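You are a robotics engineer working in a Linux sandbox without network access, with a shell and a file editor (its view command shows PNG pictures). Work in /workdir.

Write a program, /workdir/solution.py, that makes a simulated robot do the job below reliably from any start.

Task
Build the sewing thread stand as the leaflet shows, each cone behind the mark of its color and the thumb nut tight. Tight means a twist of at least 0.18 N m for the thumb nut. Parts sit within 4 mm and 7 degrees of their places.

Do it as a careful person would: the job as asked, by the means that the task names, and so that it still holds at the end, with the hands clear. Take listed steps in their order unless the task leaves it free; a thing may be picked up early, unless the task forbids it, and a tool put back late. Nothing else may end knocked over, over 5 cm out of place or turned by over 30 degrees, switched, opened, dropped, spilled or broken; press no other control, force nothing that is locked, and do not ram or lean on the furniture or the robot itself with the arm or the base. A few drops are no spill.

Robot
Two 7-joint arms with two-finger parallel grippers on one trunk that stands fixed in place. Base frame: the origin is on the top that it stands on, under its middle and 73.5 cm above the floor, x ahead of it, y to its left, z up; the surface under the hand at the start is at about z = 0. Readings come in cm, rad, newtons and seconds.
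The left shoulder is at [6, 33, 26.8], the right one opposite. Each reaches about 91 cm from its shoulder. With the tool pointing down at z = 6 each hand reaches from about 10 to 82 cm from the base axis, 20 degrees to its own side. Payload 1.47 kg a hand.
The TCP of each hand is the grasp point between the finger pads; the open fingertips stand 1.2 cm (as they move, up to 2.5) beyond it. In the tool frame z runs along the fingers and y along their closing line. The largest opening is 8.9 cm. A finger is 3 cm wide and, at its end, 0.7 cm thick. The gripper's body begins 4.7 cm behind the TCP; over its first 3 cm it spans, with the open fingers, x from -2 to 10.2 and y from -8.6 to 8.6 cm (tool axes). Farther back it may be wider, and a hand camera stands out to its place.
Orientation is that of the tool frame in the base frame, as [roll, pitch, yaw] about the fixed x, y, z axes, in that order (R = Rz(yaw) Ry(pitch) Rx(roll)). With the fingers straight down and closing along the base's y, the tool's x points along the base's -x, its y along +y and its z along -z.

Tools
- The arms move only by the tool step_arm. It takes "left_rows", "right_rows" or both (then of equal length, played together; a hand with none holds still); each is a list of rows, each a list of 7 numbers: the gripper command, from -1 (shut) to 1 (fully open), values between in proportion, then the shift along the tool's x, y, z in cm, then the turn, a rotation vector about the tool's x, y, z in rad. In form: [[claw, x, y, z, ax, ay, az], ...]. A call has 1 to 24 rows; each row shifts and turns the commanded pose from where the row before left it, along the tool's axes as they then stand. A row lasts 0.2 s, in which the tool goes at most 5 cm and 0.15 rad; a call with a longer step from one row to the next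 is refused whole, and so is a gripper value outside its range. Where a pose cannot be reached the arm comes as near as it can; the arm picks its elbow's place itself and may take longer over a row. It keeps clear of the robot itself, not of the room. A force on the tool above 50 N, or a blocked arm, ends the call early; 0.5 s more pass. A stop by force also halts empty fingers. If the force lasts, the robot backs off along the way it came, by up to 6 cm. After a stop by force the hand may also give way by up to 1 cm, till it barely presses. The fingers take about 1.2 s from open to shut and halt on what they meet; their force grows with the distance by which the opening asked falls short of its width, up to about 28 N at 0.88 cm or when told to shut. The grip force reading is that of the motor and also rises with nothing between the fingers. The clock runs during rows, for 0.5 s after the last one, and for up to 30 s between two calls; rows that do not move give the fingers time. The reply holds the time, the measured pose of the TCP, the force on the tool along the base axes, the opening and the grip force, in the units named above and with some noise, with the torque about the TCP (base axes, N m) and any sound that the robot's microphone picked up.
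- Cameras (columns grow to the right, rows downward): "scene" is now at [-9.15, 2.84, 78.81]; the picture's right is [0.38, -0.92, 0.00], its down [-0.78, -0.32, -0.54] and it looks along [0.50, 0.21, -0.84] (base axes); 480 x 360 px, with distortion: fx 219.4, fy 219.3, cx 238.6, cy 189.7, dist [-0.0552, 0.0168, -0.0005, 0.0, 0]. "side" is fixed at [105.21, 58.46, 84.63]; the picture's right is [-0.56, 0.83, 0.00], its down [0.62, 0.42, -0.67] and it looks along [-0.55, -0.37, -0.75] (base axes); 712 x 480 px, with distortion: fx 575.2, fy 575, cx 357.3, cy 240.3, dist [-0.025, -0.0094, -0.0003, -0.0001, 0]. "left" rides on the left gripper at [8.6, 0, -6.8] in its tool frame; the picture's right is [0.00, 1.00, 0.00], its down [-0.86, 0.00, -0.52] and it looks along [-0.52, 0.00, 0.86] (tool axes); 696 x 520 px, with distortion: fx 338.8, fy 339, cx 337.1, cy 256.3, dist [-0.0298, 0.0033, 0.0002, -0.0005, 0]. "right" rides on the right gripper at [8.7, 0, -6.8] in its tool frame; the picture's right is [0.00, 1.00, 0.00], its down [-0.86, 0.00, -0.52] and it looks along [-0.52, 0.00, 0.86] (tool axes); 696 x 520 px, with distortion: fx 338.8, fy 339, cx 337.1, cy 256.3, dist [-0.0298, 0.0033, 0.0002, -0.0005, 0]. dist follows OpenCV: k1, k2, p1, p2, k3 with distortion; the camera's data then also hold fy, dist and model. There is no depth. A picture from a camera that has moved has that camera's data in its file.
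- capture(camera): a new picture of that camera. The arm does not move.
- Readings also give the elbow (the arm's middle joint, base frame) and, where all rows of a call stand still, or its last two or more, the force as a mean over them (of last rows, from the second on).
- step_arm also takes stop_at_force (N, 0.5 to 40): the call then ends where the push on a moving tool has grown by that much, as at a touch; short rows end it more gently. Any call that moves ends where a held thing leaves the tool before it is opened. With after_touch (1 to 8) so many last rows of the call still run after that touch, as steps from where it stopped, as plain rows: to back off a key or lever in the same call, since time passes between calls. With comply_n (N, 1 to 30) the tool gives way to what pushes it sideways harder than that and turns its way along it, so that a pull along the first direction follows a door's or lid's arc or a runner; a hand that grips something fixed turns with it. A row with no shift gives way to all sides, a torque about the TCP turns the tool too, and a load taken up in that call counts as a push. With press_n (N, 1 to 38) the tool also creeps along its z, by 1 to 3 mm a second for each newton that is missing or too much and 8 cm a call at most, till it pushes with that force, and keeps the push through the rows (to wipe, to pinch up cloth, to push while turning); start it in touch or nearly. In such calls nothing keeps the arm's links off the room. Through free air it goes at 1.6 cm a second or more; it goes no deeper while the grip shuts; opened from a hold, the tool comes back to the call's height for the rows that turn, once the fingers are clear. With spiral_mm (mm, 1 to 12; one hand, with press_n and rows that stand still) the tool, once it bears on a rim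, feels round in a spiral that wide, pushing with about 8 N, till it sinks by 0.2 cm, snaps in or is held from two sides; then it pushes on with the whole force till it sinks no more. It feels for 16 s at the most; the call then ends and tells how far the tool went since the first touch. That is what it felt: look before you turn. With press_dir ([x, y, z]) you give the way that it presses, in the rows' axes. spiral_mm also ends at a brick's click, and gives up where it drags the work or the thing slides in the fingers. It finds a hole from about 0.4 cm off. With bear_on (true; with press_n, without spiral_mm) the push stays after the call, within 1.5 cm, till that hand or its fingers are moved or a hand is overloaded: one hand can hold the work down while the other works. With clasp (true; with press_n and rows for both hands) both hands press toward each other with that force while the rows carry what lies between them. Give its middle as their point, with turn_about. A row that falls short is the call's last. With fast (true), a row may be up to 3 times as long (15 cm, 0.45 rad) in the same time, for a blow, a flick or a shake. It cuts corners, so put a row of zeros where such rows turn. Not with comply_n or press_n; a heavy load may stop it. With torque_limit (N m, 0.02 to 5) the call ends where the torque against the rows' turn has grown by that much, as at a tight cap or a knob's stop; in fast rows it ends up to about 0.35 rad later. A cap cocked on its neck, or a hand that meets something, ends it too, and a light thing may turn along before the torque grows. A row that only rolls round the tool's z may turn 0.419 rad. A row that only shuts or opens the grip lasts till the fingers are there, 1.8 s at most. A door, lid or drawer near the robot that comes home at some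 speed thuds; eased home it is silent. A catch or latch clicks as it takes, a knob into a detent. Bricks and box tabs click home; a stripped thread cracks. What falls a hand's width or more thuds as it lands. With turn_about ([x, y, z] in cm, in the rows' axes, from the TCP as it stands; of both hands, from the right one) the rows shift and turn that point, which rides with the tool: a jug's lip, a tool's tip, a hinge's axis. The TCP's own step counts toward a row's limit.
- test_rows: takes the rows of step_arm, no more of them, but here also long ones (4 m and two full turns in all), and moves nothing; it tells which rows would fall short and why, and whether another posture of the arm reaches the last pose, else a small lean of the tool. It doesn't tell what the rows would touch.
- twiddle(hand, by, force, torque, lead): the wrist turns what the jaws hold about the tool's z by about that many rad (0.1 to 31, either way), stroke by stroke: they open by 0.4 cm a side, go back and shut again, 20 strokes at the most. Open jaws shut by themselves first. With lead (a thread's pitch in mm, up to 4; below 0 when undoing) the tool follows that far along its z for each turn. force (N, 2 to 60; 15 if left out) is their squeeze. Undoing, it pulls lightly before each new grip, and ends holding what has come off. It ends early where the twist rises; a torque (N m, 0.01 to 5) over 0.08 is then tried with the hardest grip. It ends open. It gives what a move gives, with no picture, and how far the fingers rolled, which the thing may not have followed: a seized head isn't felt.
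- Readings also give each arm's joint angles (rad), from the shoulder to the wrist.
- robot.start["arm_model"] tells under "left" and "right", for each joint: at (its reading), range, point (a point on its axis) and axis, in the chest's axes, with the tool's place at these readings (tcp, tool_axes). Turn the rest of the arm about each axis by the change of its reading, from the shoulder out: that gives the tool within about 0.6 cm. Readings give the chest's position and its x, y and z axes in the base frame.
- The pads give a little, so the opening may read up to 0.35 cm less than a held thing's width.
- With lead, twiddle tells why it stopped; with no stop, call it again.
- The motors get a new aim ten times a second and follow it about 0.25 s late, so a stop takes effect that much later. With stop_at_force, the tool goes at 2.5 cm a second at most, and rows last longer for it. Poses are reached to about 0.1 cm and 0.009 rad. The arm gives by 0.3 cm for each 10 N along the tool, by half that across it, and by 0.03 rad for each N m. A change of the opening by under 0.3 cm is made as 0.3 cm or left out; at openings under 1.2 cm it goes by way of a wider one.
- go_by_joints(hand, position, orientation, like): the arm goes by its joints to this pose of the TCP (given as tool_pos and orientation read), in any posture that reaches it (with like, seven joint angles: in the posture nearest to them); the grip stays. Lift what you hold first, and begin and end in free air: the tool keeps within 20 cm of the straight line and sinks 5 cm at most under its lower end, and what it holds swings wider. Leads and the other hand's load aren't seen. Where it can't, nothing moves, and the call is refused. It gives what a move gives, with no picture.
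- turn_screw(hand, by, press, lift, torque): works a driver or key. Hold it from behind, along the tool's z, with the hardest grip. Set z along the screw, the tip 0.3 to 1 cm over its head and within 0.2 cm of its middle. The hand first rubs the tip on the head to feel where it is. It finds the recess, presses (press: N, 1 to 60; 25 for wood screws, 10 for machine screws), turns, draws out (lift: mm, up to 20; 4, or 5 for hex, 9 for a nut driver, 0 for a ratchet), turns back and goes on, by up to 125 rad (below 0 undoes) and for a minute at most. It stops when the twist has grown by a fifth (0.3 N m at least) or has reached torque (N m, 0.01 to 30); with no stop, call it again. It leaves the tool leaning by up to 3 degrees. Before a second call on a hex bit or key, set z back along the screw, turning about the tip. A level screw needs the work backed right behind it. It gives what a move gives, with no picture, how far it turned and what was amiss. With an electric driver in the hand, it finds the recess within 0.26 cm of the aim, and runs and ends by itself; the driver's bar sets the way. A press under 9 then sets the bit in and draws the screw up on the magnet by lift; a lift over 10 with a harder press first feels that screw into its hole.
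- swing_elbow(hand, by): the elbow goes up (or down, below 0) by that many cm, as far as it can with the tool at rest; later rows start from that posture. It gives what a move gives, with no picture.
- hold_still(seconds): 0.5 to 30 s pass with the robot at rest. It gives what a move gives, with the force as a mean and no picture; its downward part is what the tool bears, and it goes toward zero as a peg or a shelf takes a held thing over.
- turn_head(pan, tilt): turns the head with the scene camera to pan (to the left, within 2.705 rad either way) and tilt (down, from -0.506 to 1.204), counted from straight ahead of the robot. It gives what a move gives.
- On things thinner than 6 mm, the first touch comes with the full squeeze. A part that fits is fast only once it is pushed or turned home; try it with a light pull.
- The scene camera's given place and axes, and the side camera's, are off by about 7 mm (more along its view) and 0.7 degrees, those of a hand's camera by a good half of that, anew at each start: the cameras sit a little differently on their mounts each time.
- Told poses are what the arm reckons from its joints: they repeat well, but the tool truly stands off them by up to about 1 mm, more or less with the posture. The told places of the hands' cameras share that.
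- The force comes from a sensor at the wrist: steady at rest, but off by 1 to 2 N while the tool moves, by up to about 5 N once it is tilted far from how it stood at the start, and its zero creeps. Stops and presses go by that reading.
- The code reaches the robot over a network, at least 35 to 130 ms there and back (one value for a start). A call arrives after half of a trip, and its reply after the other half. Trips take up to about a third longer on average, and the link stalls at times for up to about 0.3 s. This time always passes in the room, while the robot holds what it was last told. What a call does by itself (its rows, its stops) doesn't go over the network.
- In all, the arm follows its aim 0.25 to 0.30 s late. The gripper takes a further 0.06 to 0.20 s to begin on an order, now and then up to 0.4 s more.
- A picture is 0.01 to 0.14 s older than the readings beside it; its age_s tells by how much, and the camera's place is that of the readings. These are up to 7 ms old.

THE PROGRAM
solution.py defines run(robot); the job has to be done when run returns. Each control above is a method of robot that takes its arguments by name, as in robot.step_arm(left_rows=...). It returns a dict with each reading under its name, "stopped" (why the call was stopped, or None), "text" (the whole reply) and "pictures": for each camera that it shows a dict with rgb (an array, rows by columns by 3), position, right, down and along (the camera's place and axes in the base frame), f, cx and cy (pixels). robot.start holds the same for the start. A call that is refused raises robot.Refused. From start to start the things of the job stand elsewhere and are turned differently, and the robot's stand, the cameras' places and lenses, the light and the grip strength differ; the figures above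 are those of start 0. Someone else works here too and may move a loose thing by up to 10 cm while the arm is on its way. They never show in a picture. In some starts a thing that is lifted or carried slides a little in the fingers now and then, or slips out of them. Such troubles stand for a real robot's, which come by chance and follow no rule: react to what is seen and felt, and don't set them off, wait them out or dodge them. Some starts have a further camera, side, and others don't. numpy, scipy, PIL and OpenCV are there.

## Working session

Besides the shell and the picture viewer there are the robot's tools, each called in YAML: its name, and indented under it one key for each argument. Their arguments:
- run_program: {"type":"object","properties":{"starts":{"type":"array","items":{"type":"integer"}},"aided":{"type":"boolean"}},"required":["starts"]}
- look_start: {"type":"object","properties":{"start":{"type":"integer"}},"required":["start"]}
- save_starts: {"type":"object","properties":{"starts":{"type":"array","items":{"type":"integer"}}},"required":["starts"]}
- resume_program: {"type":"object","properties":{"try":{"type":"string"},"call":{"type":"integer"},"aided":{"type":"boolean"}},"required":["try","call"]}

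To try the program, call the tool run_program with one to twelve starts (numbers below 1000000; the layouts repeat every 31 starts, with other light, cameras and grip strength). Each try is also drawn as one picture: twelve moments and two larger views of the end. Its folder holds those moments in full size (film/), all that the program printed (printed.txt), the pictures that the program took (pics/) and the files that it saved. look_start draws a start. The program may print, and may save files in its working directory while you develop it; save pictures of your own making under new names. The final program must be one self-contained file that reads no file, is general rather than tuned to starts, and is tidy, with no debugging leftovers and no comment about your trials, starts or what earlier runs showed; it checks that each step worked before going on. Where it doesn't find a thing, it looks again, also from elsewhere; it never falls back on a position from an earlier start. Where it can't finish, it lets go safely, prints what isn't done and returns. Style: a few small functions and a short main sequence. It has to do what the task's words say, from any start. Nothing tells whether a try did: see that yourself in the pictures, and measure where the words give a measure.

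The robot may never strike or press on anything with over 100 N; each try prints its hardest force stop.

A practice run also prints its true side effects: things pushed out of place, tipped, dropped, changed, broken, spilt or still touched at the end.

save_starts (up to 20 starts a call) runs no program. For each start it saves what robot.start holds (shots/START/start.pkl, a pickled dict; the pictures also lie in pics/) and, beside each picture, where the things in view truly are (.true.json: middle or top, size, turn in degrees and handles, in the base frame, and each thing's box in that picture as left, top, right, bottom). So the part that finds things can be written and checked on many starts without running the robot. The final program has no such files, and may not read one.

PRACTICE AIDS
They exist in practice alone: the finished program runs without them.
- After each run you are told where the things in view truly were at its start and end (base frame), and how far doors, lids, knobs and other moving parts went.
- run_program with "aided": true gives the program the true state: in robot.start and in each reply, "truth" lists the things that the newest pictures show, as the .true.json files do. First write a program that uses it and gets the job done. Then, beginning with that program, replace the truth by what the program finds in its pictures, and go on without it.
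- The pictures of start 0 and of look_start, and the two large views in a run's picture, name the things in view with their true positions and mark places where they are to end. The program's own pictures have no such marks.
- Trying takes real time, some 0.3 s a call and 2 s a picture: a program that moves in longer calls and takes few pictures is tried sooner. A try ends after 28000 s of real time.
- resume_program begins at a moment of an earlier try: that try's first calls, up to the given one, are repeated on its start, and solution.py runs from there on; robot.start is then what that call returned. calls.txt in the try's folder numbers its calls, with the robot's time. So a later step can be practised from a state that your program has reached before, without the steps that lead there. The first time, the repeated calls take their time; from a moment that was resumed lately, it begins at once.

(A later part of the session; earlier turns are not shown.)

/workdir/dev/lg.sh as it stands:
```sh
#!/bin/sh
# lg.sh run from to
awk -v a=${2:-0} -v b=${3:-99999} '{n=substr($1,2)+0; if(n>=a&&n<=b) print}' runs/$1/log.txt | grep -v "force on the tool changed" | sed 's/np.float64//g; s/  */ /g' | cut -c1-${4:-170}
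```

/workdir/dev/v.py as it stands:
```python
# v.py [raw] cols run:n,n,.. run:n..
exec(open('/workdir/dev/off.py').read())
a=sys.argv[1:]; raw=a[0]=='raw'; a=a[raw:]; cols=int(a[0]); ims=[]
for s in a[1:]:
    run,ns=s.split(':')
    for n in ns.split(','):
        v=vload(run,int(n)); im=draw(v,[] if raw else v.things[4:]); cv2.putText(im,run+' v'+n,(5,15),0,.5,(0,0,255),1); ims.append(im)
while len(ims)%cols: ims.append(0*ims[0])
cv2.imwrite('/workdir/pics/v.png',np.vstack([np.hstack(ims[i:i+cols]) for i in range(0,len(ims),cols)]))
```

run_program:
  starts: [1,3,22,24,26,30]
  aided: true

```text
start 1: the program ran to its end; ended at 1895 s after 800 calls; force stops 0; side effects: none; picture: runs/015_start1/film.png
truly, at the start (base frame, cm): thread stand foot middle [51.5, 12.4, 2.7], turned -176.0 degrees; mast middle [68.6, 11.5, 8.7], turned -176.0 degrees; spindle middle [35.0, 19.8, 4.9], turned -176.0 degrees; cone holder middle [56.1, 24.7, 2.5], turned 34.0 degrees; red mini cone middle [23.6, 9.3, 4.5], turned 130.0 degrees; spindle middle [30.5, 19.5, 4.9], turned -176.0 degrees; cone holder middle [79.6, 20.0, 2.5], turned 30.0 degrees; yellow mini cone middle [79.9, 13.0, 4.5], turned -104.0 degrees; spindle middle [26.0, 19.2, 4.9], turned -176.0 degrees; cone holder middle [9.8, 16.9, 1.6], turned -76.0 degrees; blue mini cone middle [34.2, 7.7, 4.5], turned 85.0 degrees; guide arm middle [75.1, 27.0, 2.5], turned -176.0 degrees; thumb nut middle [18.8, 21.7, 1.7], turned -176.0 degrees; thread stand leaflet middle [52.2, -11.5, 13.3], turned 179.0 degrees; thread stand parts board middle [51.1, 17.9, 1.6], turned -176.0 degrees
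truly, at the end (base frame, cm): thread stand foot middle [51.5, 12.4, 2.7], turned -176.0 degrees; mast middle [68.6, 11.5, 8.7], turned -176.0 degrees; spindle middle [35.0, 19.8, 4.9], turned -176.0 degrees; cone holder middle [56.1, 24.7, 2.5], turned 34.0 degrees; red mini cone middle [23.6, 9.3, 4.5], turned 130.0 degrees; spindle middle [30.5, 19.5, 4.9], turned -176.0 degrees; cone holder middle [79.6, 20.0, 2.5], turned 30.0 degrees; yellow mini cone middle [79.9, 13.0, 4.5], turned -104.0 degrees; spindle middle [26.0, 19.2, 4.9], turned -176.0 degrees; cone holder middle [9.8, 16.9, 1.6], turned -76.0 degrees; blue mini cone middle [34.2, 7.7, 4.5], turned 85.0 degrees; guide arm middle [75.1, 27.0, 2.5], turned -176.0 degrees; thumb nut middle [18.8, 21.7, 1.7], turned -176.0 degrees; thread stand parts board middle [51.1, 17.9, 1.6], turned -176.0 degrees; thread stand leaflet middle [52.2, -11.5, 13.3], turned 179.0 degrees
[37] Setback: the left arm refused a move: it found no way there; nothing moved.
[74] Setback: the left arm refused a move: it found no way there; nothing moved.
[108] Setback: the left arm refused a move: it found no way there; nothing moved.
[145] Setback: the left arm refused a move: it found no way there; nothing moved.
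[173] Setback: the left arm refused a move: it found no way there; nothing moved.
[210] Setback: the left arm refused a move: it found no way there; nothing moved.
[238] Setback: the left arm refused a move: it found no way there; nothing moved.
[275] Setback: the left arm refused a move: it found no way there; nothing moved.
[303] Setback: the left arm refused a move: it found no way there; nothing moved.
[340] Setback: the left arm refused a move: it found no way there; nothing moved.
[377] Setback: the left arm refused a move: it found no way there; nothing moved.
[414] Setback: the left arm refused a move: it found no way there; nothing moved.
[451] Setback: the left arm refused a move: it found no way there; nothing moved.
[479] Setback: the left arm refused a move: it found no way there; nothing moved.
[507] Setback: the left arm refused a move: it found no way there; nothing moved.
[544] Setback: the left arm refused a move: it found no way there; nothing moved.
[581] Setback: the left arm refused a move: it found no way there; nothing moved.
[618] Setback: the left arm refused a move: it found no way there; nothing moved.
[655] Setback: the left arm refused a move: it found no way there; nothing moved.
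[692] Setback: the left arm refused a move: it found no way there; nothing moved.
[696] Setback: the left arm refused a move: it found no way there; nothing moved.
[733] Setback: the left arm refused a move: it found no way there; nothing moved.
[761] Setback: the left arm refused a move: it found no way there; nothing moved.
[798] Setback: the left arm refused a move: it found no way there; nothing moved.
[800] Not done: the stand is not known to be tight and whole.

start 3: the program did not end by itself; ended at 366 s after 194 calls; force stops 0; side effects: none; picture: runs/015_start3/film.png
truly, at the start (base frame, cm): thread stand foot middle [51.4, 10.8, 2.7], turned 177.0 degrees; mast middle [68.3, 7.9, 8.7], turned 177.0 degrees; spindle middle [35.8, 19.9, 4.9], turned 177.0 degrees; cone holder middle [86.1, 7.6, 2.5], turned 149.0 degrees; red mini cone middle [23.5, 8.6, 4.5], turned 179.0 degrees; spindle middle [31.3, 20.1, 4.9], turned 177.0 degrees; cone holder middle [61.0, 25.0, 2.5], turned -60.0 degrees; yellow mini cone middle [75.3, 7.6, 4.5], turned 177.0 degrees; spindle middle [26.8, 20.3, 4.9], turned 177.0 degrees; cone holder middle [4.1, 15.1, 1.6], turned 77.0 degrees; blue mini cone middle [33.5, 9.5, 4.5], turned 177.0 degrees; guide arm middle [76.5, 22.6, 2.5], turned 177.0 degrees; thumb nut middle [21.4, 25.0, 1.7], turned 0.0 degrees; thread stand leaflet middle [50.7, -10.7, 13.3], turned 178.0 degrees; thread stand parts board middle [51.7, 16.2, 1.6], turned 177.0 degrees
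truly, at the end (base frame, cm): thread stand foot middle [51.4, 10.8, 2.7], turned 177.0 degrees; mast middle [51.2, 6.9, 10.1], turned 177.0 degrees; spindle middle [54.0, 15.1, 2.7], turned -104.0 degrees; cone holder middle [86.1, 7.6, 2.5], turned 149.0 degrees; red mini cone middle [23.5, 8.6, 4.5], turned 179.0 degrees; spindle middle [31.3, 20.1, 4.9], turned 177.0 degrees; cone holder middle [61.0, 25.0, 2.5], turned -60.0 degrees; yellow mini cone middle [75.3, 7.6, 4.5], turned 177.0 degrees; spindle middle [26.8, 20.3, 4.9], turned 177.0 degrees; cone holder middle [4.1, 15.1, 1.6], turned 77.0 degrees; blue mini cone middle [33.5, 9.5, 4.5], turned 177.0 degrees; guide arm middle [76.5, 22.6, 2.5], turned 177.0 degrees; thumb nut middle [21.4, 25.0, 1.7], turned 0.0 degrees; thread stand parts board middle [51.7, 16.2, 1.6], turned 177.0 degrees; thread stand leaflet middle [50.7, -10.7, 13.3], turned 178.0 degrees
[94] TEST DROP spindle [52. 16.  7.]
[95] Setback: the spindle slipped out.
[131] Setback: the left arm refused a move: it found no way there; nothing moved.
[166] Setback: the left arm refused a move: it found no way there; nothing moved.

start 22: the program ran to its end; ended at 2810 s after 1259 calls; force stops 0; side effects: none; picture: runs/015_start22/film.png
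truly, at the start (base frame, cm): thread stand foot middle [50.0, 10.5, 2.7], turned -180.0 degrees; mast middle [67.0, 8.5, 8.7], turned -180.0 degrees; spindle middle [34.0, 19.0, 4.9], turned -180.0 degrees; cone holder middle [65.2, 33.4, 1.6], turned 159.0 degrees; red mini cone middle [19.9, 7.1, 4.5], turned 45.0 degrees; spindle middle [29.5, 19.0, 4.9], turned -180.0 degrees; cone holder middle [46.9, 25.2, 2.5], turned 160.0 degrees; yellow mini cone middle [74.0, 8.5, 4.5], turned -180.0 degrees; spindle middle [25.0, 19.0, 4.9], turned -180.0 degrees; cone holder middle [34.0, 33.0, 1.6], turned 65.0 degrees; blue mini cone middle [32.2, 8.5, 4.5], turned -180.0 degrees; guide arm middle [74.5, 23.5, 2.5], turned -180.0 degrees; thumb nut middle [16.1, 21.4, 1.7], turned -32.0 degrees; thread stand leaflet middle [47.7, -9.8, 13.3], turned 177.0 degrees; thread stand parts board middle [50.0, 16.0, 1.6], turned -180.0 degrees
truly, at the end (base frame, cm): thread stand foot middle [50.0, 10.5, 2.7], turned 180.0 degrees; mast middle [50.0, 6.7, 10.1], turned 180.0 degrees; spindle middle [50.0, 12.7, 6.3], turned -180.0 degrees; cone holder middle [58.6, 12.7, 5.3], turned 126.0 degrees; red mini cone middle [56.7, 2.4, 1.9], turned -90.0 degrees; spindle middle [41.5, 12.7, 6.3], turned -135.0 degrees; cone holder middle [50.0, 12.7, 5.3], turned 130.0 degrees; yellow mini cone middle [49.9, 12.7, 7.8], turned 105.0 degrees; spindle middle [58.5, 12.7, 6.3], turned 133.0 degrees; cone holder middle [41.6, 12.7, 5.3], turned 106.0 degrees; blue mini cone middle [41.6, 12.7, 7.8], turned 166.0 degrees; guide arm middle [74.5, 23.5, 2.5], turned 180.0 degrees; thumb nut middle [16.1, 21.4, 1.7], turned -32.0 degrees; thread stand parts board middle [50.0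, 16.0, 1.6], turned 180.0 degrees; thread stand leaflet middle [47.7, -9.8, 13.3], turned 177.0 degrees
[70] TEST DROP mast [48.  3.  7.]
[71] Setback: the mast slipped out.
[143] TEST DROP spindle [34. 19.  3.]
[144] Setback: the spindle slipped out.
[265] TEST DROP spindle [34. 19.  3.]
[266] Setback: the spindle slipped out.
[426] TEST DROP holder [45. 17. 12.]
[427] Setback: the holder slipped out.
[525] TEST DROP holder [36. 29.  7.]
[526] Setback: the holder slipped out.
[587] Setback: the holder could not be taken as it lay, so room was made.
[633] Setback: the holder could not be taken as it lay, so room was made.
[793] TEST DROP cone [58. 12. 21.]
[794] Setback: the cone slipped out.
[836] Setback: the red cone cannot be reached.
[865] Setback: the red cone cannot be reached.
[893] Setback: the red cone cannot be reached.
[921] Setback: the red cone cannot be reached.
[949] Setback: the red cone cannot be reached.
[977] Setback: the red cone cannot be reached.
[1005] Setback: the red cone cannot be reached.
[1033] Setback: the red cone cannot be reached.
[1061] Setback: the red cone cannot be reached.
[1089] Setback: the red cone cannot be reached.
[1117] Setback: the red cone cannot be reached.
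[1145] Setback: the red cone cannot be reached.
[1173] Setback: the red cone cannot be reached.
[1201] Setback: the red cone cannot be reached.
[1229] Setback: the red cone cannot be reached.
[1257] Setback: the red cone cannot be reached.
[1259] Not done: the red cone is not fitted; the guide is not fitted; the nut is not fitted; the stand is not known to be tight and whole.

start 24: the program ran to its end; ended at 1523 s after 656 calls; force stops 0; side effects: none; picture: runs/015_start24/film.png
truly, at the start (base frame, cm): thread stand foot middle [50.5, 12.5, 2.7], turned -178.0 degrees; mast middle [67.6, 11.2, 8.7], turned -178.0 degrees; spindle middle [34.1, 20.3, 4.9], turned -178.0 degrees; cone holder middle [87.1, 10.7, 2.5], turned -97.0 degrees; red mini cone middle [22.4, 9.1, 4.5], turned -153.0 degrees; spindle middle [29.6, 20.1, 4.9], turned -178.0 degrees; cone holder middle [50.7, 29.7, 2.5], turned -63.0 degrees; yellow mini cone middle [74.6, 11.5, 4.5], turned -178.0 degrees; spindle middle [25.2, 19.9, 4.9], turned -178.0 degrees; cone holder middle [40.8, 30.1, 2.3], turned 42.0 degrees; blue mini cone middle [32.0, 9.9, 4.5], turned -43.0 degrees; guide arm middle [74.4, 26.5, 2.5], turned -178.0 degrees; thumb nut middle [18.0, 22.6, 1.7], turned -178.0 degrees; thread stand leaflet middle [52.0, -11.5, 13.3], turned -177.0 degrees; thread stand parts board middle [50.3, 18.0, 1.6], turned -178.0 degrees
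truly, at the end (base frame, cm): thread stand foot middle [50.5, 12.5, 2.7], turned -178.0 degrees; mast middle [50.6, 8.7, 10.1], turned -178.0 degrees; spindle middle [50.4, 14.6, 6.3], turned -160.0 degrees; cone holder middle [58.9, 15.0, 5.3], turned -156.0 degrees; red mini cone middle [58.9, 15.0, 7.8], turned 40.0 degrees; spindle middle [41.9, 14.3, 6.3], turned -152.0 degrees; cone holder middle [50.5, 14.6, 5.3], turned 137.0 degrees; yellow mini cone middle [50.6, 14.6, 7.8], turned -160.0 degrees; spindle middle [58.9, 15.0, 6.3], turned -116.0 degrees; cone holder middle [41.9, 14.3, 5.3], turned 156.0 degrees; blue mini cone middle [41.9, 14.4, 7.8], turned -173.0 degrees; guide arm middle [50.7, 8.7, 16.2], turned 1.0 degrees; thumb nut middle [50.6, 8.7, 17.4], turned -79.0 degrees; thread stand leaflet middle [52.0, -11.5, 13.3], turned -177.0 degrees; thread stand parts board middle [50.3, 18.0, 1.6], turned -178.0 degrees
[124] TEST DROP spindle [42. 14.  5.]
[125] Setback: test drop.
[208] TEST DROP holder [51. 30.  5.]
[209] Setback: the holder slipped out.
[297] TEST DROP holder [42. 11. 12.]
[298] Setback: the holder slipped out.
[459] TEST DROP cone [47. 11. 21.]
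[460] Setback: the cone slipped out.
[509] TEST DROP cone [47. 11. 13.]
[510] Setback: the cone slipped out.
[656] The thread stand is built and its thumb nut is tight.

start 26: the program ran to its end; ended at 5476 s after 2432 calls; force stops 0; side effects: cs red on the floor; picture: runs/015_start26/film.png
truly, at the start (base frame, cm): thread stand foot middle [51.7, 9.3, 2.7], turned 180.0 degrees; mast middle [68.7, 7.2, 8.7], turned 180.0 degrees; spindle middle [35.8, 17.8, 4.9], turned 180.0 degrees; cone holder middle [59.1, 23.9, 2.5], turned 71.0 degrees; red mini cone middle [26.2, 7.4, 4.5], turned 180.0 degrees; spindle middle [31.3, 17.9, 4.9], turned 180.0 degrees; cone holder middle [40.4, 33.1, 1.6], turned -82.0 degrees; yellow mini cone middle [80.7, 6.2, 4.5], turned 65.0 degrees; spindle middle [26.8, 17.9, 4.9], turned 180.0 degrees; cone holder middle [18.3, 2.3, 2.3], turned 9.0 degrees; blue mini cone middle [33.9, 7.4, 4.5], turned 180.0 degrees; guide arm middle [76.3, 22.1, 2.5], turned 180.0 degrees; thumb nut middle [21.1, 13.8, 1.7], turned -85.0 degrees; thread stand leaflet middle [48.6, -11.3, 13.3], turned 180.0 degrees; thread stand parts board middle [51.7, 14.8, 1.6], turned 180.0 degrees
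truly, at the end (base frame, cm): thread stand foot middle [51.7, 9.3, 2.7], turned 180.0 degrees; mast middle [51.7, 5.4, 10.1], turned 180.0 degrees; spindle middle [51.7, 11.4, 6.3], turned 128.0 degrees; cone holder middle [51.8, 11.4, 5.3], turned 47.0 degrees; red mini cone middle [54.3, 52.4, -71.6], turned 41.0 degrees; spindle middle [43.2, 11.5, 6.3], turned -165.0 degrees; cone holder middle [43.2, 11.5, 5.3], turned 68.0 degrees; yellow mini cone middle [51.8, 11.4, 7.8], turned -56.0 degrees; spindle middle [60.2, 11.4, 6.3], turned 136.0 degrees; cone holder middle [60.2, 11.3, 5.3], turned -5.0 degrees; blue mini cone middle [43.2, 11.6, 7.8], turned 164.0 degrees; guide arm middle [76.3, 22.1, 2.5], turned 180.0 degrees; thumb nut middle [21.1, 13.8, 1.7], turned -85.0 degrees; thread stand parts board middle [51.7, 14.8, 1.6], turned 180.0 degrees; thread stand leaflet middle [48.6, -11.3, 13.3], turned 180.0 degrees
[96] TEST DROP spindle [54. 12.  5.]
[97] Setback: the spindle slipped out.
[158] Setback: the spindle could not be taken as it lay, so room was made.
[256] Setback: the spindle slipped out.
[328] TEST DROP spindle [48.  9. 14.]
[329] Setback: the spindle slipped out.
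[415] TEST DROP holder [59. 18.  8.]
[416] Setback: the holder slipped out.
[604] TEST DROP cone [62. 16. 16.]
[605] Setback: the cone slipped out.
[660] Setback: the cone slipped out.
[753] Setback: no red cone was found.
[836] Setback: no red cone was found.
[959] Setback: no red cone was found.
[1039] Setback: no red cone was found.
[1179] Setback: no red cone was found.
[1308] Setback: no red cone was found.
[1446] Setback: no red cone was found.
[1527] Setback: no red cone was found.
[1666] Setback: no red cone was found.
[1775] Setback: no red cone was found.
[1895] Setback: no red cone was found.
[2006] Setback: no red cone was found.
[2110] Setback: no red cone was found.
[2170] Setback: the left arm refused a move: it found no way there; nothing moved.
[2252] Setback: no red cone was found.
[2332] Setback: no red cone was found.
[2430] Setback: no red cone was found.
[2432] Not done: the red cone is not fitted; the guide is not fitted; the nut is not fitted; the stand is not known to be tight and whole.

start 30: the program ran to its end; ended at 2309 s after 1051 calls; force stops 0; side effects: none; picture: runs/015_start30/film.png
truly, at the start (base frame, cm): thread stand foot middle [50.0, 10.5, 2.7], turned 180.0 degrees; mast middle [67.0, 8.5, 8.7], turned 180.0 degrees; spindle middle [34.0, 19.0, 4.9], turned 180.0 degrees; cone holder middle [83.0, 10.6, 2.5], turned -46.0 degrees; red mini cone middle [24.5, 8.5, 4.5], turned -180.0 degrees; spindle middle [29.5, 19.0, 4.9], turned 180.0 degrees; cone holder middle [75.1, 32.5, 1.6], turned 103.0 degrees; yellow mini cone middle [74.0, 8.5, 4.5], turned -180.0 degrees; spindle middle [25.0, 19.0, 4.9], turned 180.0 degrees; cone holder middle [38.4, 31.2, 1.6], turned 89.0 degrees;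 blue mini cone middle [32.2, 8.5, 4.5], turned -180.0 degrees; guide arm middle [74.5, 23.5, 2.5], turned 180.0 degrees; thumb nut middle [16.3, 22.5, 1.7], turned 27.0 degrees; thread stand leaflet middle [50.2, -9.7, 13.3], turned 175.0 degrees; thread stand parts board middle [50.0, 16.0, 1.6], turned -180.0 degrees
truly, at the end (base frame, cm): thread stand foot middle [50.0, 10.5, 2.7], turned 180.0 degrees; mast middle [50.0, 6.7, 10.1], turned 180.0 degrees; spindle middle [50.1, 12.7, 6.3], turned -166.0 degrees; cone holder middle [58.5, 12.6, 5.3], turned -136.0 degrees; red mini cone middle [45.5, 8.7, 4.2], turned -60.0 degrees; spindle middle [41.5, 12.7, 6.3], turned -110.0 degrees; cone holder middle [41.6, 12.7, 5.3], turned -152.0 degrees; yellow mini cone middle [50.1, 12.8, 7.8], turned -164.0 degrees; spindle middle [58.5, 12.6, 6.3], turned -120.0 degrees; cone holder middle [50.1, 12.7, 5.3], turned 48.0 degrees; blue mini cone middle [41.6, 12.7, 7.8], turned 165.0 degrees; guide arm middle [74.5, 23.5, 2.5], turned 180.0 degrees; thumb nut middle [16.3, 22.5, 1.7], turned 27.0 degrees; thread stand parts board middle [50.0, 16.0, 1.6], turned 180.0 degrees; thread stand leaflet middle [50.2, -9.7, 13.3], turned 175.0 degrees
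[121] TEST DROP spindle [47. 14.  6.]
[122] Setback: the spindle slipped out.
[180] Setback: the spindle slipped out.
[237] TEST DROP spindle [42. 13. 12.]
[238] Setback: the spindle slipped out.
[473] TEST DROP cone [43.  8. 22.]
[474] Setback: the cone slipped out.
[516] Setback: the red cone cannot be reached.
[545] Setback: the red cone cannot be reached.
[573] Setback: the red cone cannot be reached.
[601] Setback: the red cone cannot be reached.
[629] Setback: the red cone cannot be reached.
[657] Setback: the red cone cannot be reached.
[685] Setback: the red cone cannot be reached.
[713] Setback: the red cone cannot be reached.
[741] Setback: the red cone cannot be reached.
[769] Setback: the red cone cannot be reached.
[797] Setback: the red cone cannot be reached.
[825] Setback: the red cone cannot be reached.
[853] Setback: the red cone cannot be reached.
[881] Setback: the red cone cannot be reached.
[909] Setback: the red cone cannot be reached.
[937] Setback: the red cone cannot be reached.
[965] Setback: the red cone cannot be reached.
[993] Setback: the red cone cannot be reached.
[1021] Setback: the red cone cannot be reached.
[1049] Setback: the red cone cannot be reached.
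[1051] Not done: the red cone is not fitted; the guide is not fitted; the nut is not fitted; the stand is not known to be tight and whole.
```

```bash
cd /workdir; dev/lg.sh 015_start1 0 112 240; echo ....; dev/lg.sh 015_start3 90 300 240; ls runs/015_start3 | tr '\n' ' '; tail -n 5 runs/015_start3/calls.txt | cut -c1-300; cat runs/015_start3/printed.txt | tail -n 5
```

```text
[30 41s] find foot 1 [([51.3, 13.9, -0.0], 0, (0.96))]
[30 41s] calib [9.383, 0.157, -7.343, -0.425, -0.426, 1.524] err(mm) [-0.1 0.9 0. ] tilt 0.2/0 [0.96 0.9 0. 0.83 0.93 0.93 0.91 0.9 0.93]
[30 41s] find leaflet 1 [([52.4, -1.8, 0.5], 60, (0.98))]
[30 41s] find board 1 [([51.1, 17.9, -0.1], 0, (0.6))]
[30 41s] find cone 3 [([34.3, 7.7, 0.9], 0, (0.91)), ([23.7, 9.3, 0.8], 0, (0.9)), ([80.0, 13.0, 0.9], 1, (0.84))]
[30 41s] find guide 1 [([75.1, 26.9, 2.1], 0, (0.98))]
[30 41s] find mast 1 [([68.8, 11.6, 1.0], 1, (0.51))]
[30 41s] find holder 3 [([9.8, 16.8, 0.0], 1, (0.91)), ([79.7, 20.0, 0.9], 0, (0.82)), ([56.1, 24.7, 0.9], 0, (0.82))]
[30 41s] find nut 1 [([18.8, 21.7, 0.8], 1, (0.91))]
[30 41s] find spindle 3 [([30.5, 19.6, 0.9], 1, (0.68)), ([35.0, 19.8, 0.9], 0, (0.58)), ([25.8, 19.2, 0.9], 1, (0.58))]
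[37 81s] swing failed [42.88 14.74 11.55] [-1.01 -0.61 1.62 2.98 -0.17 -0.65 0.87] the left arm refused a move: it found no way there; nothing moved
[37 81s] PRINT Setback: the left arm refused a move: it found no way there; nothing moved. (sup 0.43 v10)
[67 120s] find foot 1 [([51.4, 14.5, 0.8], 0, (0.93))]
[67 120s] calib [9.373, 0.189, -7.269, -0.425, -0.427, 1.524] err(mm) [-0.1 0.6 -0.7] tilt 0.2/0 [0.93 0.85 0.1 0.83 0.94 0.95 0.88 0.92 0.96]
[67 120s] find leaflet 1 [([52.4, -1.8, 0.5], 60, (0.98))]
[67 120s] find board 1 [([51.1, 17.8, -0.1], 0, (0.57))]
[67 120s] find cone 3 [([34.3, 7.7, 0.9], 0, (0.96)), ([23.6, 9.3, 0.8], 0, (0.91)), ([80.0, 13.0, 0.8], 0, (0.85))]
[67 120s] find guide 1 [([75.1, 26.9, 2.1], 1, (0.98))]
[67 120s] find mast 1 [([68.6, 11.4, 0.9], 0, (0.79))]
[67 120s] find holder 3 [([9.9, 16.8, 0.0], 0, (0.92)), ([79.7, 20.0, 0.9], 0, (0.87)), ([56.1, 24.7, 0.9], 1, (0.82))]
[67 120s] find nut 1 [([18.8, 21.7, 0.8], 1, (0.89))]
[67 120s] find spindle 3 [([30.5, 19.6, 0.9], 1, (0.66)), ([25.8, 19.2, 0.8], 1, (0.64)), ([35.0, 19.8, 0.8], 0, (0.6))]
[74 161s] swing failed [42.84 14.74 11.53] [-1.01 -0.66 1.59 2.98 -0.25 -0.66 0.95] the left arm refused a move: it found no way there; nothing moved
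[74 161s] PRINT Setback: the left arm refused a move: it found no way there; nothing moved. (sup 0.29 v20)
[101 195s] find foot 1 [([51.3, 14.6, 0.7], 0, (0.94))]
[101 195s] calib [9.429, 0.23, -7.475, -0.424, -0.427, 1.524] err(mm) [-0.2 0.7 1.2] tilt 0.2/0 [0.92 0.87 0. 0.89 0.92 0.94 0.88 0.93]
[101 195s] find leaflet 1 [([52.4, -1.8, 0.7], 60, (0.95))]
[101 195s] find board 1 [([51.1, 17.9, 0.1], 0, (0.64))]
[101 195s] find cone 3 [([34.2, 7.7, 1.0], 0, (0.92)), ([79.9, 13.0, 1.0], 0, (0.85)), ([23.2, 9.3, 1.1], 4, (0.83))]
[101 195s] find guide 1 [([75.1, 26.9, 2.3], 1, (0.95))]
[101 195s] find mast 1 [([68.7, 11.4, 1.0], 1, (0.5))]
[101 195s] find holder 3 [([9.8, 16.8, 0.1], 1, (0.88)), ([79.7, 20.0, 1.1], 0, (0.87)), ([56.1, 24.7, 1.1], 1, (0.8))]
[101 195s] find nut 1 [([18.8, 21.7, 1.0], 1, (0.94))]
[101 195s] find spindle 3 [([30.5, 19.6, 1.0], 1, (0.72)), ([34.9, 19.8, 1.0], 1, (0.69)), ([25.9, 19.3, 1.0], 1, (0.6))]
[108 236s] swing failed [42.94 14.74 11.55] [-1.02 -0.68 1.58 2.97 -0.29 -0.66 0.98] the left arm refused a move: it found no way there; nothing moved
[108 236s] PRINT Setback: the left arm refused a move: it found no way there; nothing moved. (sup 0.33 v29)
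....
[90 172s] sight v21 spindle sup 0.85 moved [-0.64 0.47 0.17 0.18 -0.13 0. ] err(mm) [ 0.4 1. -0.7] tilt 0.7/0
[92 175s] taken gap 0.8
[94 180s] TEST DROP spindle [51.82 15.66 6.57]
[95 181s] PRINT Setback: the spindle slipped out. (sup 0.85 v21)
[124 221s] find leaflet 1 [([51.1, -1.1, 0.7], 60, (0.96))]
[124 221s] find board 1 [([51.6, 16.2, 0.1], 0, (0.67))]
[124 221s] foot v22 True sup 0.87 moved [-0.52 -0.44 0.34 -0.01 -0.03 0.18] err(mm) [-0.4 0.5 1.5] tilt 0.1/0
[124 221s] loose v22 c[34, 10, 5] c[23, 9, 5] c[75, 8, 5] g[76, 23, 3] h[86, 8, 3] h[4, 15, 2] h[61, 25, 3] n[21, 25, 2] s[27, 20, 5] s[31, 20, 5] missing ['spindle']
[124 221s] place spindle []
[124 221s] place spindle []
[124 221s] place spindle []
[124 221s] fallen spindle v22 [([54.0, 15.1, 2.8], 90, 0.56), ([54.2, 15.1, 4.4], 66, 0.49), ([56.3, 14.7, 4.8], 56, 0.34), ([38.6, 19.8, 5.4], 48, 0.29)]
[131 259s] swing failed [43.99 16.47 17.13] [-0.36 -0.39 0.97 2.99 0.21 -0.42 0.31] the left arm refused a move: it found no way there; nothing moved
[131 259s] PRINT Setback: the left arm refused a move: it found no way there; nothing moved. (sup 0.32 v31)
[159 293s] find leaflet 1 [([51.1, -1.0, 0.7], 60, (0.96))]
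[159 293s] find board 1 [([51.6, 16.2, 0.1], 0, (0.68))]
[159 293s] foot v32 True sup 0.88 moved [-0.11 -0.02 0.12 -0. 0.04 -0.02] err(mm) [-0.5 0.5 1.6] tilt 0.1/0
[159 293s] loose v32 c[34, 10, 5] c[23, 9, 5] c[75, 8, 5] g[76, 23, 3] h[86, 8, 3] h[4, 15, 2] h[61, 25, 3] n[21, 25, 2] s[27, 20, 5] s[31, 20, 5] missing ['spindle']
[159 293s] place spindle []
[159 293s] place spindle []
[159 293s] place spindle []
[159 293s] fallen spindle v32 [([54.0, 15.1, 2.8], 90, 0.59), ([54.0, 15.1, 2.8], 89, 0.56), ([55.6, 14.7, 3.2], 82, 0.43), ([54.4, 15.0, 5.2], 48, 0.4)]
[166 331s] swing failed [43.97 16.46 17.13] [-0.36 -0.39 0.97 2.99 0.2 -0.42 0.31] the left arm refused a move: it found no way there; nothing moved
[166 331s] PRINT Setback: the left arm refused a move: it found no way there; nothing moved. (sup 0.38 v41)
[194 366s] find leaflet 1 [([51.1, -1.1, 0.7], 60, (0.97))]
[194 366s] find board 1 [([51.6, 16.2, 0.1], 0, (0.68))]
[194 366s] foot v42 True sup 0.88 moved [ 0.14 -0.02 -0.13 0. -0.01 0.02] err(mm) [-0.4 0.5 1.5] tilt 0.1/0
[194 366s] loose v42 c[33, 10, 5] c[23, 9, 5] c[75, 8, 5] g[76, 23, 3] h[86, 8, 3] h[4, 15, 2] h[61, 25, 3] n[21, 25, 2] s[27, 20, 5] s[31, 20, 5] missing ['spindle']
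[194 366s] place spindle []
[194 366s] place spindle []
[194 366s] place spindle []
calls.txt film film.png log.txt pics printed.txt solution.py v001.pkl v002.pkl v003.pkl v004.pkl v005.pkl v006.pkl v007.pkl v008.pkl v009.pkl v010.pkl v011.pkl v012.pkl v013.pkl v014.pkl v015.pkl v016.pkl v017.pkl v018.pkl v019.pkl v020.pkl v021.pkl v022.pkl v023.pkl v024.pkl v025.pkl v026.pkl v027.pkl v028.pkl v029.pkl v030.pkl v031.pkl v032.pkl v033.pkl v034.pkl v035.pkl v036.pkl v037.pkl v038.pkl v039.pkl v040.pkl v041.pkl v042.pkl v043.pkl v044.pkl v045.pkl v046.pkl v047.pkl v048.pkl v049.pkl v050.pkl 188 361.8 s hold_still
189 361.9 s capture
190 364.7 s go_by_joints
191 365.8 s hold_still
192 365.8 s capture
[94] TEST DROP spindle [52. 16.  7.]
[95] Setback: the spindle slipped out.
[131] Setback: the left arm refused a move: it found no way there; nothing moved.
[166] Setback: the left arm refused a move: it found no way there; nothing moved.
```

```bash
cd /workdir && free -m; cat /sys/fs/cgroup/memory.max /sys/fs/cgroup/memory.events 2>/dev/null; df -h /workdir | tail -n1; dev/lg.sh 015_start22 790 866 240; echo ...; dev/lg.sh 015_start30 470 546 240
```

```text
               total        used        free      shared  buff/cache   available
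Mem:            3984         338        3683          13         174        3646
Swap:              0           0           0
/dev/vda        252G  5.0G   77G   7% /
[791 1768s] taken gap 3.8
[793 1773s] step_arm F [-0.4, -0.9, 0.3] gap 4.72 heard: thud
[793 1778s] TEST DROP cone [57.7 11.8 21.5]
[794 1780s] PRINT Setback: the cone slipped out. (sup 0.97 v176)
[822 1826s] find leaflet 1 [([48.1, -0.1, 0.5], 60, (0.98))]
[822 1826s] find board 1 [([50.0, 16.1, -0.2], 0, (0.76))]
[822 1826s] foot v177 True sup 0.91 moved [-0.5 -0.14 0.32 0.02 -0.01 0.08] err(mm) [-0.8 1.6 -1.2] tilt 0.2/0
[822 1826s] loose v177 g[74, 24, 2] n[16, 21, 2] missing ['cone']
[822 1826s] place red cone []
[822 1826s] fallen cone v177 [([56.5, 2.5, 1.9], 95, 0.72), ([56.6, 2.6, 2.1], 100, 0.71), ([56.1, 2.9, 3.1], 127, 0.47), ([46.9, 29.1, 3.2], 103, 0.47)]
[836 1877s] fallen cone v186 [([56.5, 2.5, 1.9], 94, 0.79), ([56.5, 2.5, 1.9], 94, 0.79), ([56.5, 2.5, 1.9], 94, 0.79), ([56.5, 2.5, 1.9], 94, 0.79)]
[836 1877s] HUNT cone v177 [([56.5, 2.5, 1.9], 'err(mm) [-2. 1.3 0.1] tilt 94.3/95')]
[836 1877s] slow hunt 30.877567953999915
[836 1877s] no plan cone [56.5 2.53 1.91] depth 6.1
[836 1877s] no plan cone [56.5 2.53 1.91] depth 6.1
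[836 1877s] no plan cone [56.5 2.53 1.91] depth 6.1
[836 1877s] no plan cone [56.5 2.53 1.91] depth 0.0
[836 1877s] no plan cone [56.5 2.53 1.91] depth 0.0
[836 1877s] PRINT Setback: the red cone cannot be reached. (sup 0.48 v188)
[865 1929s] find leaflet 1 [([48.1, -0.1, 0.5], 60, (0.98))]
[865 1929s] find board 1 [([49.9, 16.1, -0.2], 0, (0.73))]
[865 1929s] foot v189 True sup 0.92 moved [ 0.11 0.08 -0.11 0.04 0. -0.03] err(mm) [-0.7 1.6 -1.4] tilt 0.2/0
[865 1929s] loose v189 g[74, 24, 2] n[16, 21, 2] c[57, 2, 2] missing []
[865 1929s] no plan cone [56.54 2.5 1.89] depth 6.1
[865 1929s] no plan cone [56.54 2.5 1.89] depth 6.1
[865 1929s] no plan cone [56.54 2.5 1.89] depth 6.1
[865 1929s] no plan cone [56.54 2.5 1.89] depth 0.0
[865 1929s] no plan cone [56.54 2.5 1.89] depth 0.0
[865 1929s] PRINT Setback: the red cone cannot be reached. (sup 0.84 v197)
...
[471 1001s] taken gap 3.71
[473 1006s] step_arm F [-0.1, 0.9, -0.3] gap 4.61 heard: thud
[473 1010s] TEST DROP cone [43.32 8.16 21.92]
[474 1011s] PRINT Setback: the cone slipped out. (sup 0.96 v95)
[502 1057s] find leaflet 1 [([51.1, -0.1, 0.5], 59, (0.94))]
[502 1057s] find board 1 [([50.0, 16.0, -0.1], 0, (0.75))]
[502 1057s] foot v96 True sup 0.93 moved [-0.07 -0.13 0.39 0.02 -0.04 0.1 ] err(mm) [ 0.1 0.9 -0.8] tilt 0.1/0
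[502 1057s] loose v96 g[75, 23, 2] n[16, 23, 2] missing ['cone']
[502 1057s] place red cone []
[502 1057s] fallen cone v96 [([45.5, 8.7, 4.1], 94, 0.74), ([45.6, 8.7, 4.1], 91, 0.7), ([45.1, 8.0, 4.9], 116, 0.33), ([45.1, 8.0, 5.1], 123, 0.3)]
[516 1107s] fallen cone v105 [([45.5, 8.7, 4.1], 95, 0.76), ([45.5, 8.7, 4.1], 95, 0.76), ([45.5, 8.7, 4.1], 95, 0.76), ([45.5, 8.7, 4.1], 95, 0.75)]
[516 1107s] HUNT cone v96 [([45.5, 8.7, 4.1], 'err(mm) [ 0.1 0.3 -1.3] tilt 94.7/94')]
[516 1107s] slow hunt 29.916445123000017
[516 1107s] no plan cone [45.51 8.73 4.07] depth 6.1
[516 1107s] no plan cone [45.51 8.73 4.07] depth 6.1
[516 1107s] no plan cone [45.51 8.73 4.07] depth 6.1
[516 1107s] no plan cone [45.51 8.73 4.07] depth 0.0
[516 1107s] no plan cone [45.51 8.73 4.07] depth 0.0
[516 1107s] PRINT Setback: the red cone cannot be reached. (sup 0.31 v107)
[545 1158s] find leaflet 1 [([51.1, -0.2, 0.5], 60, (0.93))]
[545 1158s] find board 1 [([50.0, 16.0, -0.2], 0, (0.74))]
[545 1158s] foot v108 True sup 0.94 moved [-0.28 -0.03 0.28 0.02 0.01 0. ] err(mm) [-0.2 0.9 -0.5] tilt 0.1/0
[545 1158s] loose v108 g[75, 23, 2] n[16, 23, 2] c[46, 9, 4] missing []
[545 1158s] no plan cone [45.51 8.74 4.18] depth 6.1
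[545 1158s] no plan cone [45.51 8.74 4.18] depth 6.1
[545 1158s] no plan cone [45.51 8.74 4.18] depth 6.1
[545 1158s] no plan cone [45.51 8.74 4.18] depth 0.0
[545 1158s] no plan cone [45.51 8.74 4.18] depth 0.0
[545 1158s] PRINT Setback: the red cone cannot be reached. (sup 0.84 v116)
```

```bash
cd /workdir && python dev/v.py raw 2 015_start22:186,187 015_start30:105,106
```

```text
(no output)
```

View /workdir/pics/v.png

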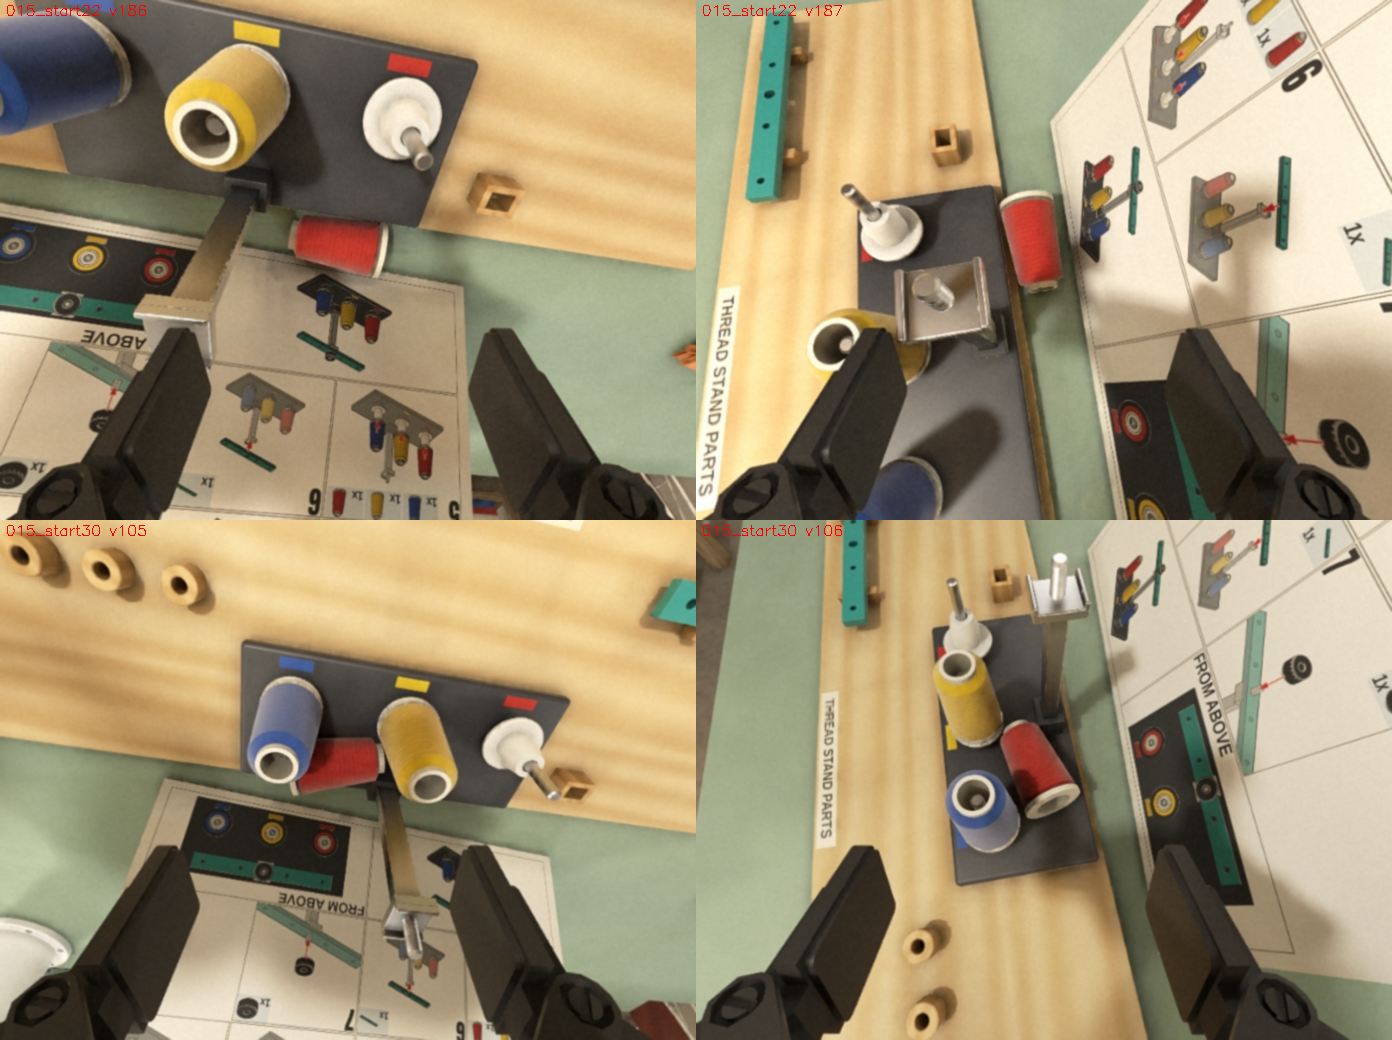

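```bash
cd /workdir && dev/lg.sh 015_start26 590 700 200 | grep -v -E "find (leaflet|board)|centre|slow"; grep -E "^(65[5-9]|66[0-1]) " runs/015_start26/calls.txt; echo; grep -h -E "HUNT|TEST DROP|left the tool|TAKE.*grip [1-9]|PUT.*tilt [1-9][0-9]" runs/015_start2[246]/log.txt runs/015_start30/log.txt | grep -v "HUNT cone v[0-9]* \[\]" | sed 's/np.float64//g; s/  */ /g' | cut -c1-150
```

```text
[590 1282s] sight v123 cone sup 1.00 moved [ 0.73 -0.16 0.49 0.11 -0.39 -0. ] err(mm) [0.6 0. 1.3] tilt 0.3/0
[590 1282s] TAKE left cone red [26.23 7.36 0.96] grip 0 open 5.8 hand 20 tilt 1 lean 20 head -150
[596 1298s] sight v124 cone sup 0.94 moved [ 0.29 -0.71 -0.54 -0.2 0.19 -0. ] err(mm) [-0.4 0.2 0.3] tilt 0.3/0
[599 1304s] sight v125 cone sup 0.96 moved [-0.15 -0.13 0.42 -0.15 0.23 0. ] err(mm) [-0.4 0.3 0.7] tilt 0.1/0
[601 1308s] taken gap 3.79
[604 1318s] step_arm F [0.4, -0.8, 0.5] gap 4.68 heard: thud
[604 1320s] TEST DROP cone [62.28 16.2 16.15]
[605 1322s] PRINT Setback: the cone slipped out. (sup 0.96 v125)
[633 1367s] foot v126 True sup 0.92 moved [0.17 0.25 0.22 0.04 0.03 0.13] err(mm) [ 0.4 0.9 -0.2] tilt 0.1/0
[633 1367s] loose v126 g[76, 22, 3] n[21, 14, 2] missing ['cone']
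[633 1367s] place red cone []
[633 1367s] fallen cone v126 [([62.3, 23.6, 2.8], 94, 0.77), ([62.3, 23.6, 2.9], 94, 0.77), ([62.4, 23.3, 3.0], 95, 0.6), ([62.4, 23.4, 2.8], 93, 0.59)]
[647 1416s] fallen cone v135 [([62.3, 23.6, 2.8], 95, 0.77), ([62.3, 23.6, 2.8], 95, 0.77), ([62.3, 23.6, 2.8], 95, 0.77), ([62.3, 23.6, 2.8], 95, 0.76)]
[647 1416s] HUNT cone v126 [([62.3, 23.6, 2.8], 'err(mm) [-0.3 0.2 -0.1] tilt 95.1/95')]
[647 1416s] TAKE left cone red [62.23 20.01 3.11] grip 3 open 5.7 hand 15 tilt 95 lean 80 head 89
[653 1430s] sight v138 cone sup 0.86 moved [-0.56 0.39 0.64 0.08 -0.24 0. ] err(mm) [-0.6 0.9 0.5] tilt 94.8/95
[656 1436s] sight v139 cone sup 0.94 moved [-0.37 -0.27 0.19 0.05 -0.03 0. ] err(mm) [-0.3 1.1 0.9] tilt 94.8/95
[658 1440s] taken gap 3.72
[660 1443s] step_arm F [0.6, 0.3, 0.2] gap 0.0 stopped in row 7 (left hand): the held thing left the tool; the commanded pose is now the measured one
[660 1445s] PRINT Setback: the cone slipped out. (sup 0.94 v139)
[662 1447s] go_by_joints F [0.5, -0.4, -0.1] gap 8.88 heard: thud
[689 1489s] foot v140 True sup 0.93 moved [-0.29 -0.13 -0.01 0.01 0.01 -0.01] err(mm) [ 0.1 0.8 -0.2] tilt 0.1/0
[689 1489s] loose v140 g[76, 22, 3] n[21, 14, 2] missing ['cone']
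[689 1489s] place red cone []
[689 1489s] fallen cone v140 [([68.3, 5.1, 5.8], 121, 0.26), ([68.2, 4.9, 5.2], 123, 0.26), ([68.1, 4.8, 4.6], 117, 0.25), ([68.4, 3.4, 3.6], 116, 0.17)]
655 1436.3 s hold_still
656 1436.5 s capture
657 1438.2 s step_arm
658 1439.6 s step_arm
659 1442.8 s step_arm
660 1444.7 s step_arm
661 1446.9 s step_arm

[70 138s] TEST DROP mast [47.81 3.17 6.65]
[108 219s] HUNT mast v18 [([50.6, 3.4, 7.7], 'err(mm) [-0.1 0.1 -1. ] tilt 0.2/0')]
[143 279s] TEST DROP spindle [33.68 19.07 3.32]
[220 452s] HUNT spindle v36 []
[254 540s] HUNT spindle v57 [([34.0, 19.1, 4.7], 'err(mm) [-0.1 0.9 -1.6] tilt 0.7/0')]
[265 565s] TEST DROP spindle [34.01 19.08 3.24]
[266 565s] step_arm F [0.5, -0.3, -0.1] gap 0.0 stopped in row 1 (left hand): the held thing left the tool; the commanded pose is now the measured one
[304 659s] HUNT spindle v70 [([34.2, 19.0, 4.7], 'err(mm) [-0.6 0.2 -1.6] tilt 5.9/6')]
[426 902s] TEST DROP holder [44.94 16.75 12.17]
[470 1005s] HUNT holder v101 [([34.8, 29.3, 1.5], 'err(mm) [-0.5 0.5 0.3] tilt 113.7/114')]
[485 1060s] HUNT spindle v101 [([61.3, 18.3, 2.0], 'err(mm) [-0.5 -0.1 -2.3] tilt 77.6/103')]
[485 1060s] TAKE left spindle [62.65 21.89 1.12] grip 1 open 2.8 hand 22 tilt 78 lean 80 head 69
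[512 1119s] TAKE left holder [33.47 29.75 2.18] grip 2 open 4.5 hand 16 tilt 114 lean 100 head -18
[525 1155s] TEST DROP holder [36.13 29.07 6.89]
[569 1254s] HUNT holder v122 [([42.3, 29.8, 1.5], 'err(mm) [-1. 0.6 0.4] tilt 113.3/114')]
[569 1254s] TAKE left holder [43.58 30.47 2.17] grip 4 open 6.4 hand 28 tilt 113 lean -140 head 20
[583 1286s] PUT holder [57.81 25.22 3.48] tilt 130 hand 10
[616 1342s] TAKE left holder [58.46 26.11 3.11] grip 2 open 4.5 hand 20 tilt 114 lean 100 head -117
[629 1394s] PUT holder [44.42 24.85 1.93] tilt 35 hand 65
[676 1504s] HUNT holder v147 [([44.4, 25.1, 2.4], 'err(mm) [-1.1 0.5 -0.5] tilt 0.4/0')]
[793 1778s] TEST DROP cone [57.7 11.8 21.5]
[836 1877s] HUNT cone v177 [([56.5, 2.5, 1.9], 'err(mm) [-2. 1.3 0.1] tilt 94.3/95')]
[124 227s] TEST DROP spindle [41.93 14.13 4.61]
[208 370s] TEST DROP holder [50.75 29.68 4.66]
[252 431s] HUNT holder v46 [([50.6, 31.2, 2.2], 'err(mm) [-0.4 0.2 0.7] tilt 16.7/17')]
[297 538s] TEST DROP holder [41.8 10.56 11.95]
[341 633s] HUNT holder v65 [([42.0, 9.8, 3.9], 'err(mm) [ 0. 0.8 -0.4] tilt 0.4/0')]
[459 909s] TEST DROP cone [46.67 11.09 21.37]
[499 1005s] HUNT cone v95 [([47.0, 11.4, 5.9], 'err(mm) [ 0.4 -0.1 -0.2] tilt 0.3/0')]
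[499 1005s] TAKE left cone red [47.03 11.37 2.26] grip 1 open 5.7 hand 20 tilt 0 lean 20 head 12
[509 1042s] TEST DROP cone [47. 11.38 13.22]
[550 1132s] HUNT cone v109 [([47.1, 10.0, 5.9], 'err(mm) [-0.4 0.3 -0.4] tilt 0.2/0')]
[550 1132s] TAKE left cone red [47.05 10.04 2.24] grip 1 open 5.7 hand 20 tilt 0 lean 20 head 9
[96 178s] TEST DROP spindle [53.98 12.19 5.2 ]
[140 267s] HUNT spindle v23 [([58.6, 9.6, 2.5], 'err(mm) [ 0.2 -0.1 -1.8] tilt 89.5/90')]
[140 267s] TAKE left spindle [55.4 11.89 2.49] grip 4 open 9.9 hand 0 tilt 90 lean 0 head 54
[154 303s] PUT spindle [55.63 18.8 1.23] tilt 90 hand 1
[187 349s] TAKE left spindle [55.61 18.85 1.37] grip 1 open 2.8 hand 9 tilt 91 lean 80 head -30
[256 504s] step_arm F [0.2, 0.1, -0.1] gap 0.0 stopped in row 12 (left hand): the held thing left the tool; the commanded pose is now the measured one
[299 605s] HUNT holder v57 [([61.3, 19.4, 2.5], 'err(mm) [-0.2 0.1 -0.2] tilt 0.1/0')]
[314 659s] HUNT spindle v57 [([46.5, 14.2, 2.6], 'err(mm) [ 0. 0.8 -1.4] tilt 90.6/90')]
[314 659s] TAKE left spindle [47.47 10.34 2.6 ] grip 1 open 2.8 hand 25 tilt 91 lean 70 head 110
[328 702s] TEST DROP spindle [48.15 9.41 13.75]
[372 794s] HUNT spindle v74 [([48.0, 15.8, 2.4], 'err(mm) [ 0.3 -0.5 -0.5] tilt 73.9/73')]
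[372 794s] TAKE left spindle [47.41 19.6 1.25] grip 1 open 2.8 hand 26 tilt 74 lean 80 head 99
[415 883s] TEST DROP holder [59.32 17.59 7.79]
[459 979s] HUNT holder v92 [([59.8, 17.7, 2.5], 'err(mm) [ 0.6 -0.2 -0.3] tilt 0.3/0')]
[604 1320s] TEST DROP cone [62.28 16.2 16.15]
[647 1416s] HUNT cone v126 [([62.3, 23.6, 2.8], 'err(mm) [-0.3 0.2 -0.1] tilt 95.1/95')]
[647 1416s] TAKE left cone red [62.23 20.01 3.11] grip 3 open 5.7 hand 15 tilt 95 lean 80 head 89
[660 1443s] step_arm F [0.6, 0.3, 0.2] gap 0.0 stopped in row 7 (left hand): the held thing left the tool; the commanded pose is now the measured one
[121 217s] TEST DROP spindle [46.56 14.39 5.5 ]
[165 305s] HUNT spindle v26 [([41.1, 29.6, 0.4], 'err(mm) [ 0.1 -0.9 -0. ] tilt 89.8/90')]
[165 305s] TAKE left spindle [44.79 31.07 0.39] grip 1 open 2.8 hand 20 tilt 90 lean 70 head 22
[180 335s] step_arm F [-0.5, 1.4, -0.3] gap 0.0 stopped in row 7 (left hand): the held thing left the tool; the commanded pose is now the measured one
[223 428s] HUNT spindle v40 [([47.2, 16.0, 2.6], 'err(mm) [ 0.1 0.1 -1.2] tilt 90.2/90')]
[223 428s] TAKE left spindle [46.04 19.79 2.59] grip 1 open 2.8 hand 25 tilt 90 lean 70 head 112
[237 478s] TEST DROP spindle [42.02 12.99 12.24]
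[281 574s] HUNT spindle v54 [([43.8, 17.4, 2.2], 'err(mm) [-0.2 -0.2 -1.9] tilt 74.4/74')]
[281 574s] TAKE left spindle [43.49 21.18 1.14] grip 1 open 2.8 hand 26 tilt 74 lean 80 head 95
[473 1010s] TEST DROP cone [43.32 8.16 21.92]
[516 1107s] HUNT cone v96 [([45.5, 8.7, 4.1], 'err(mm) [ 0.1 0.3 -1.3] tilt 94.7/94')]
```

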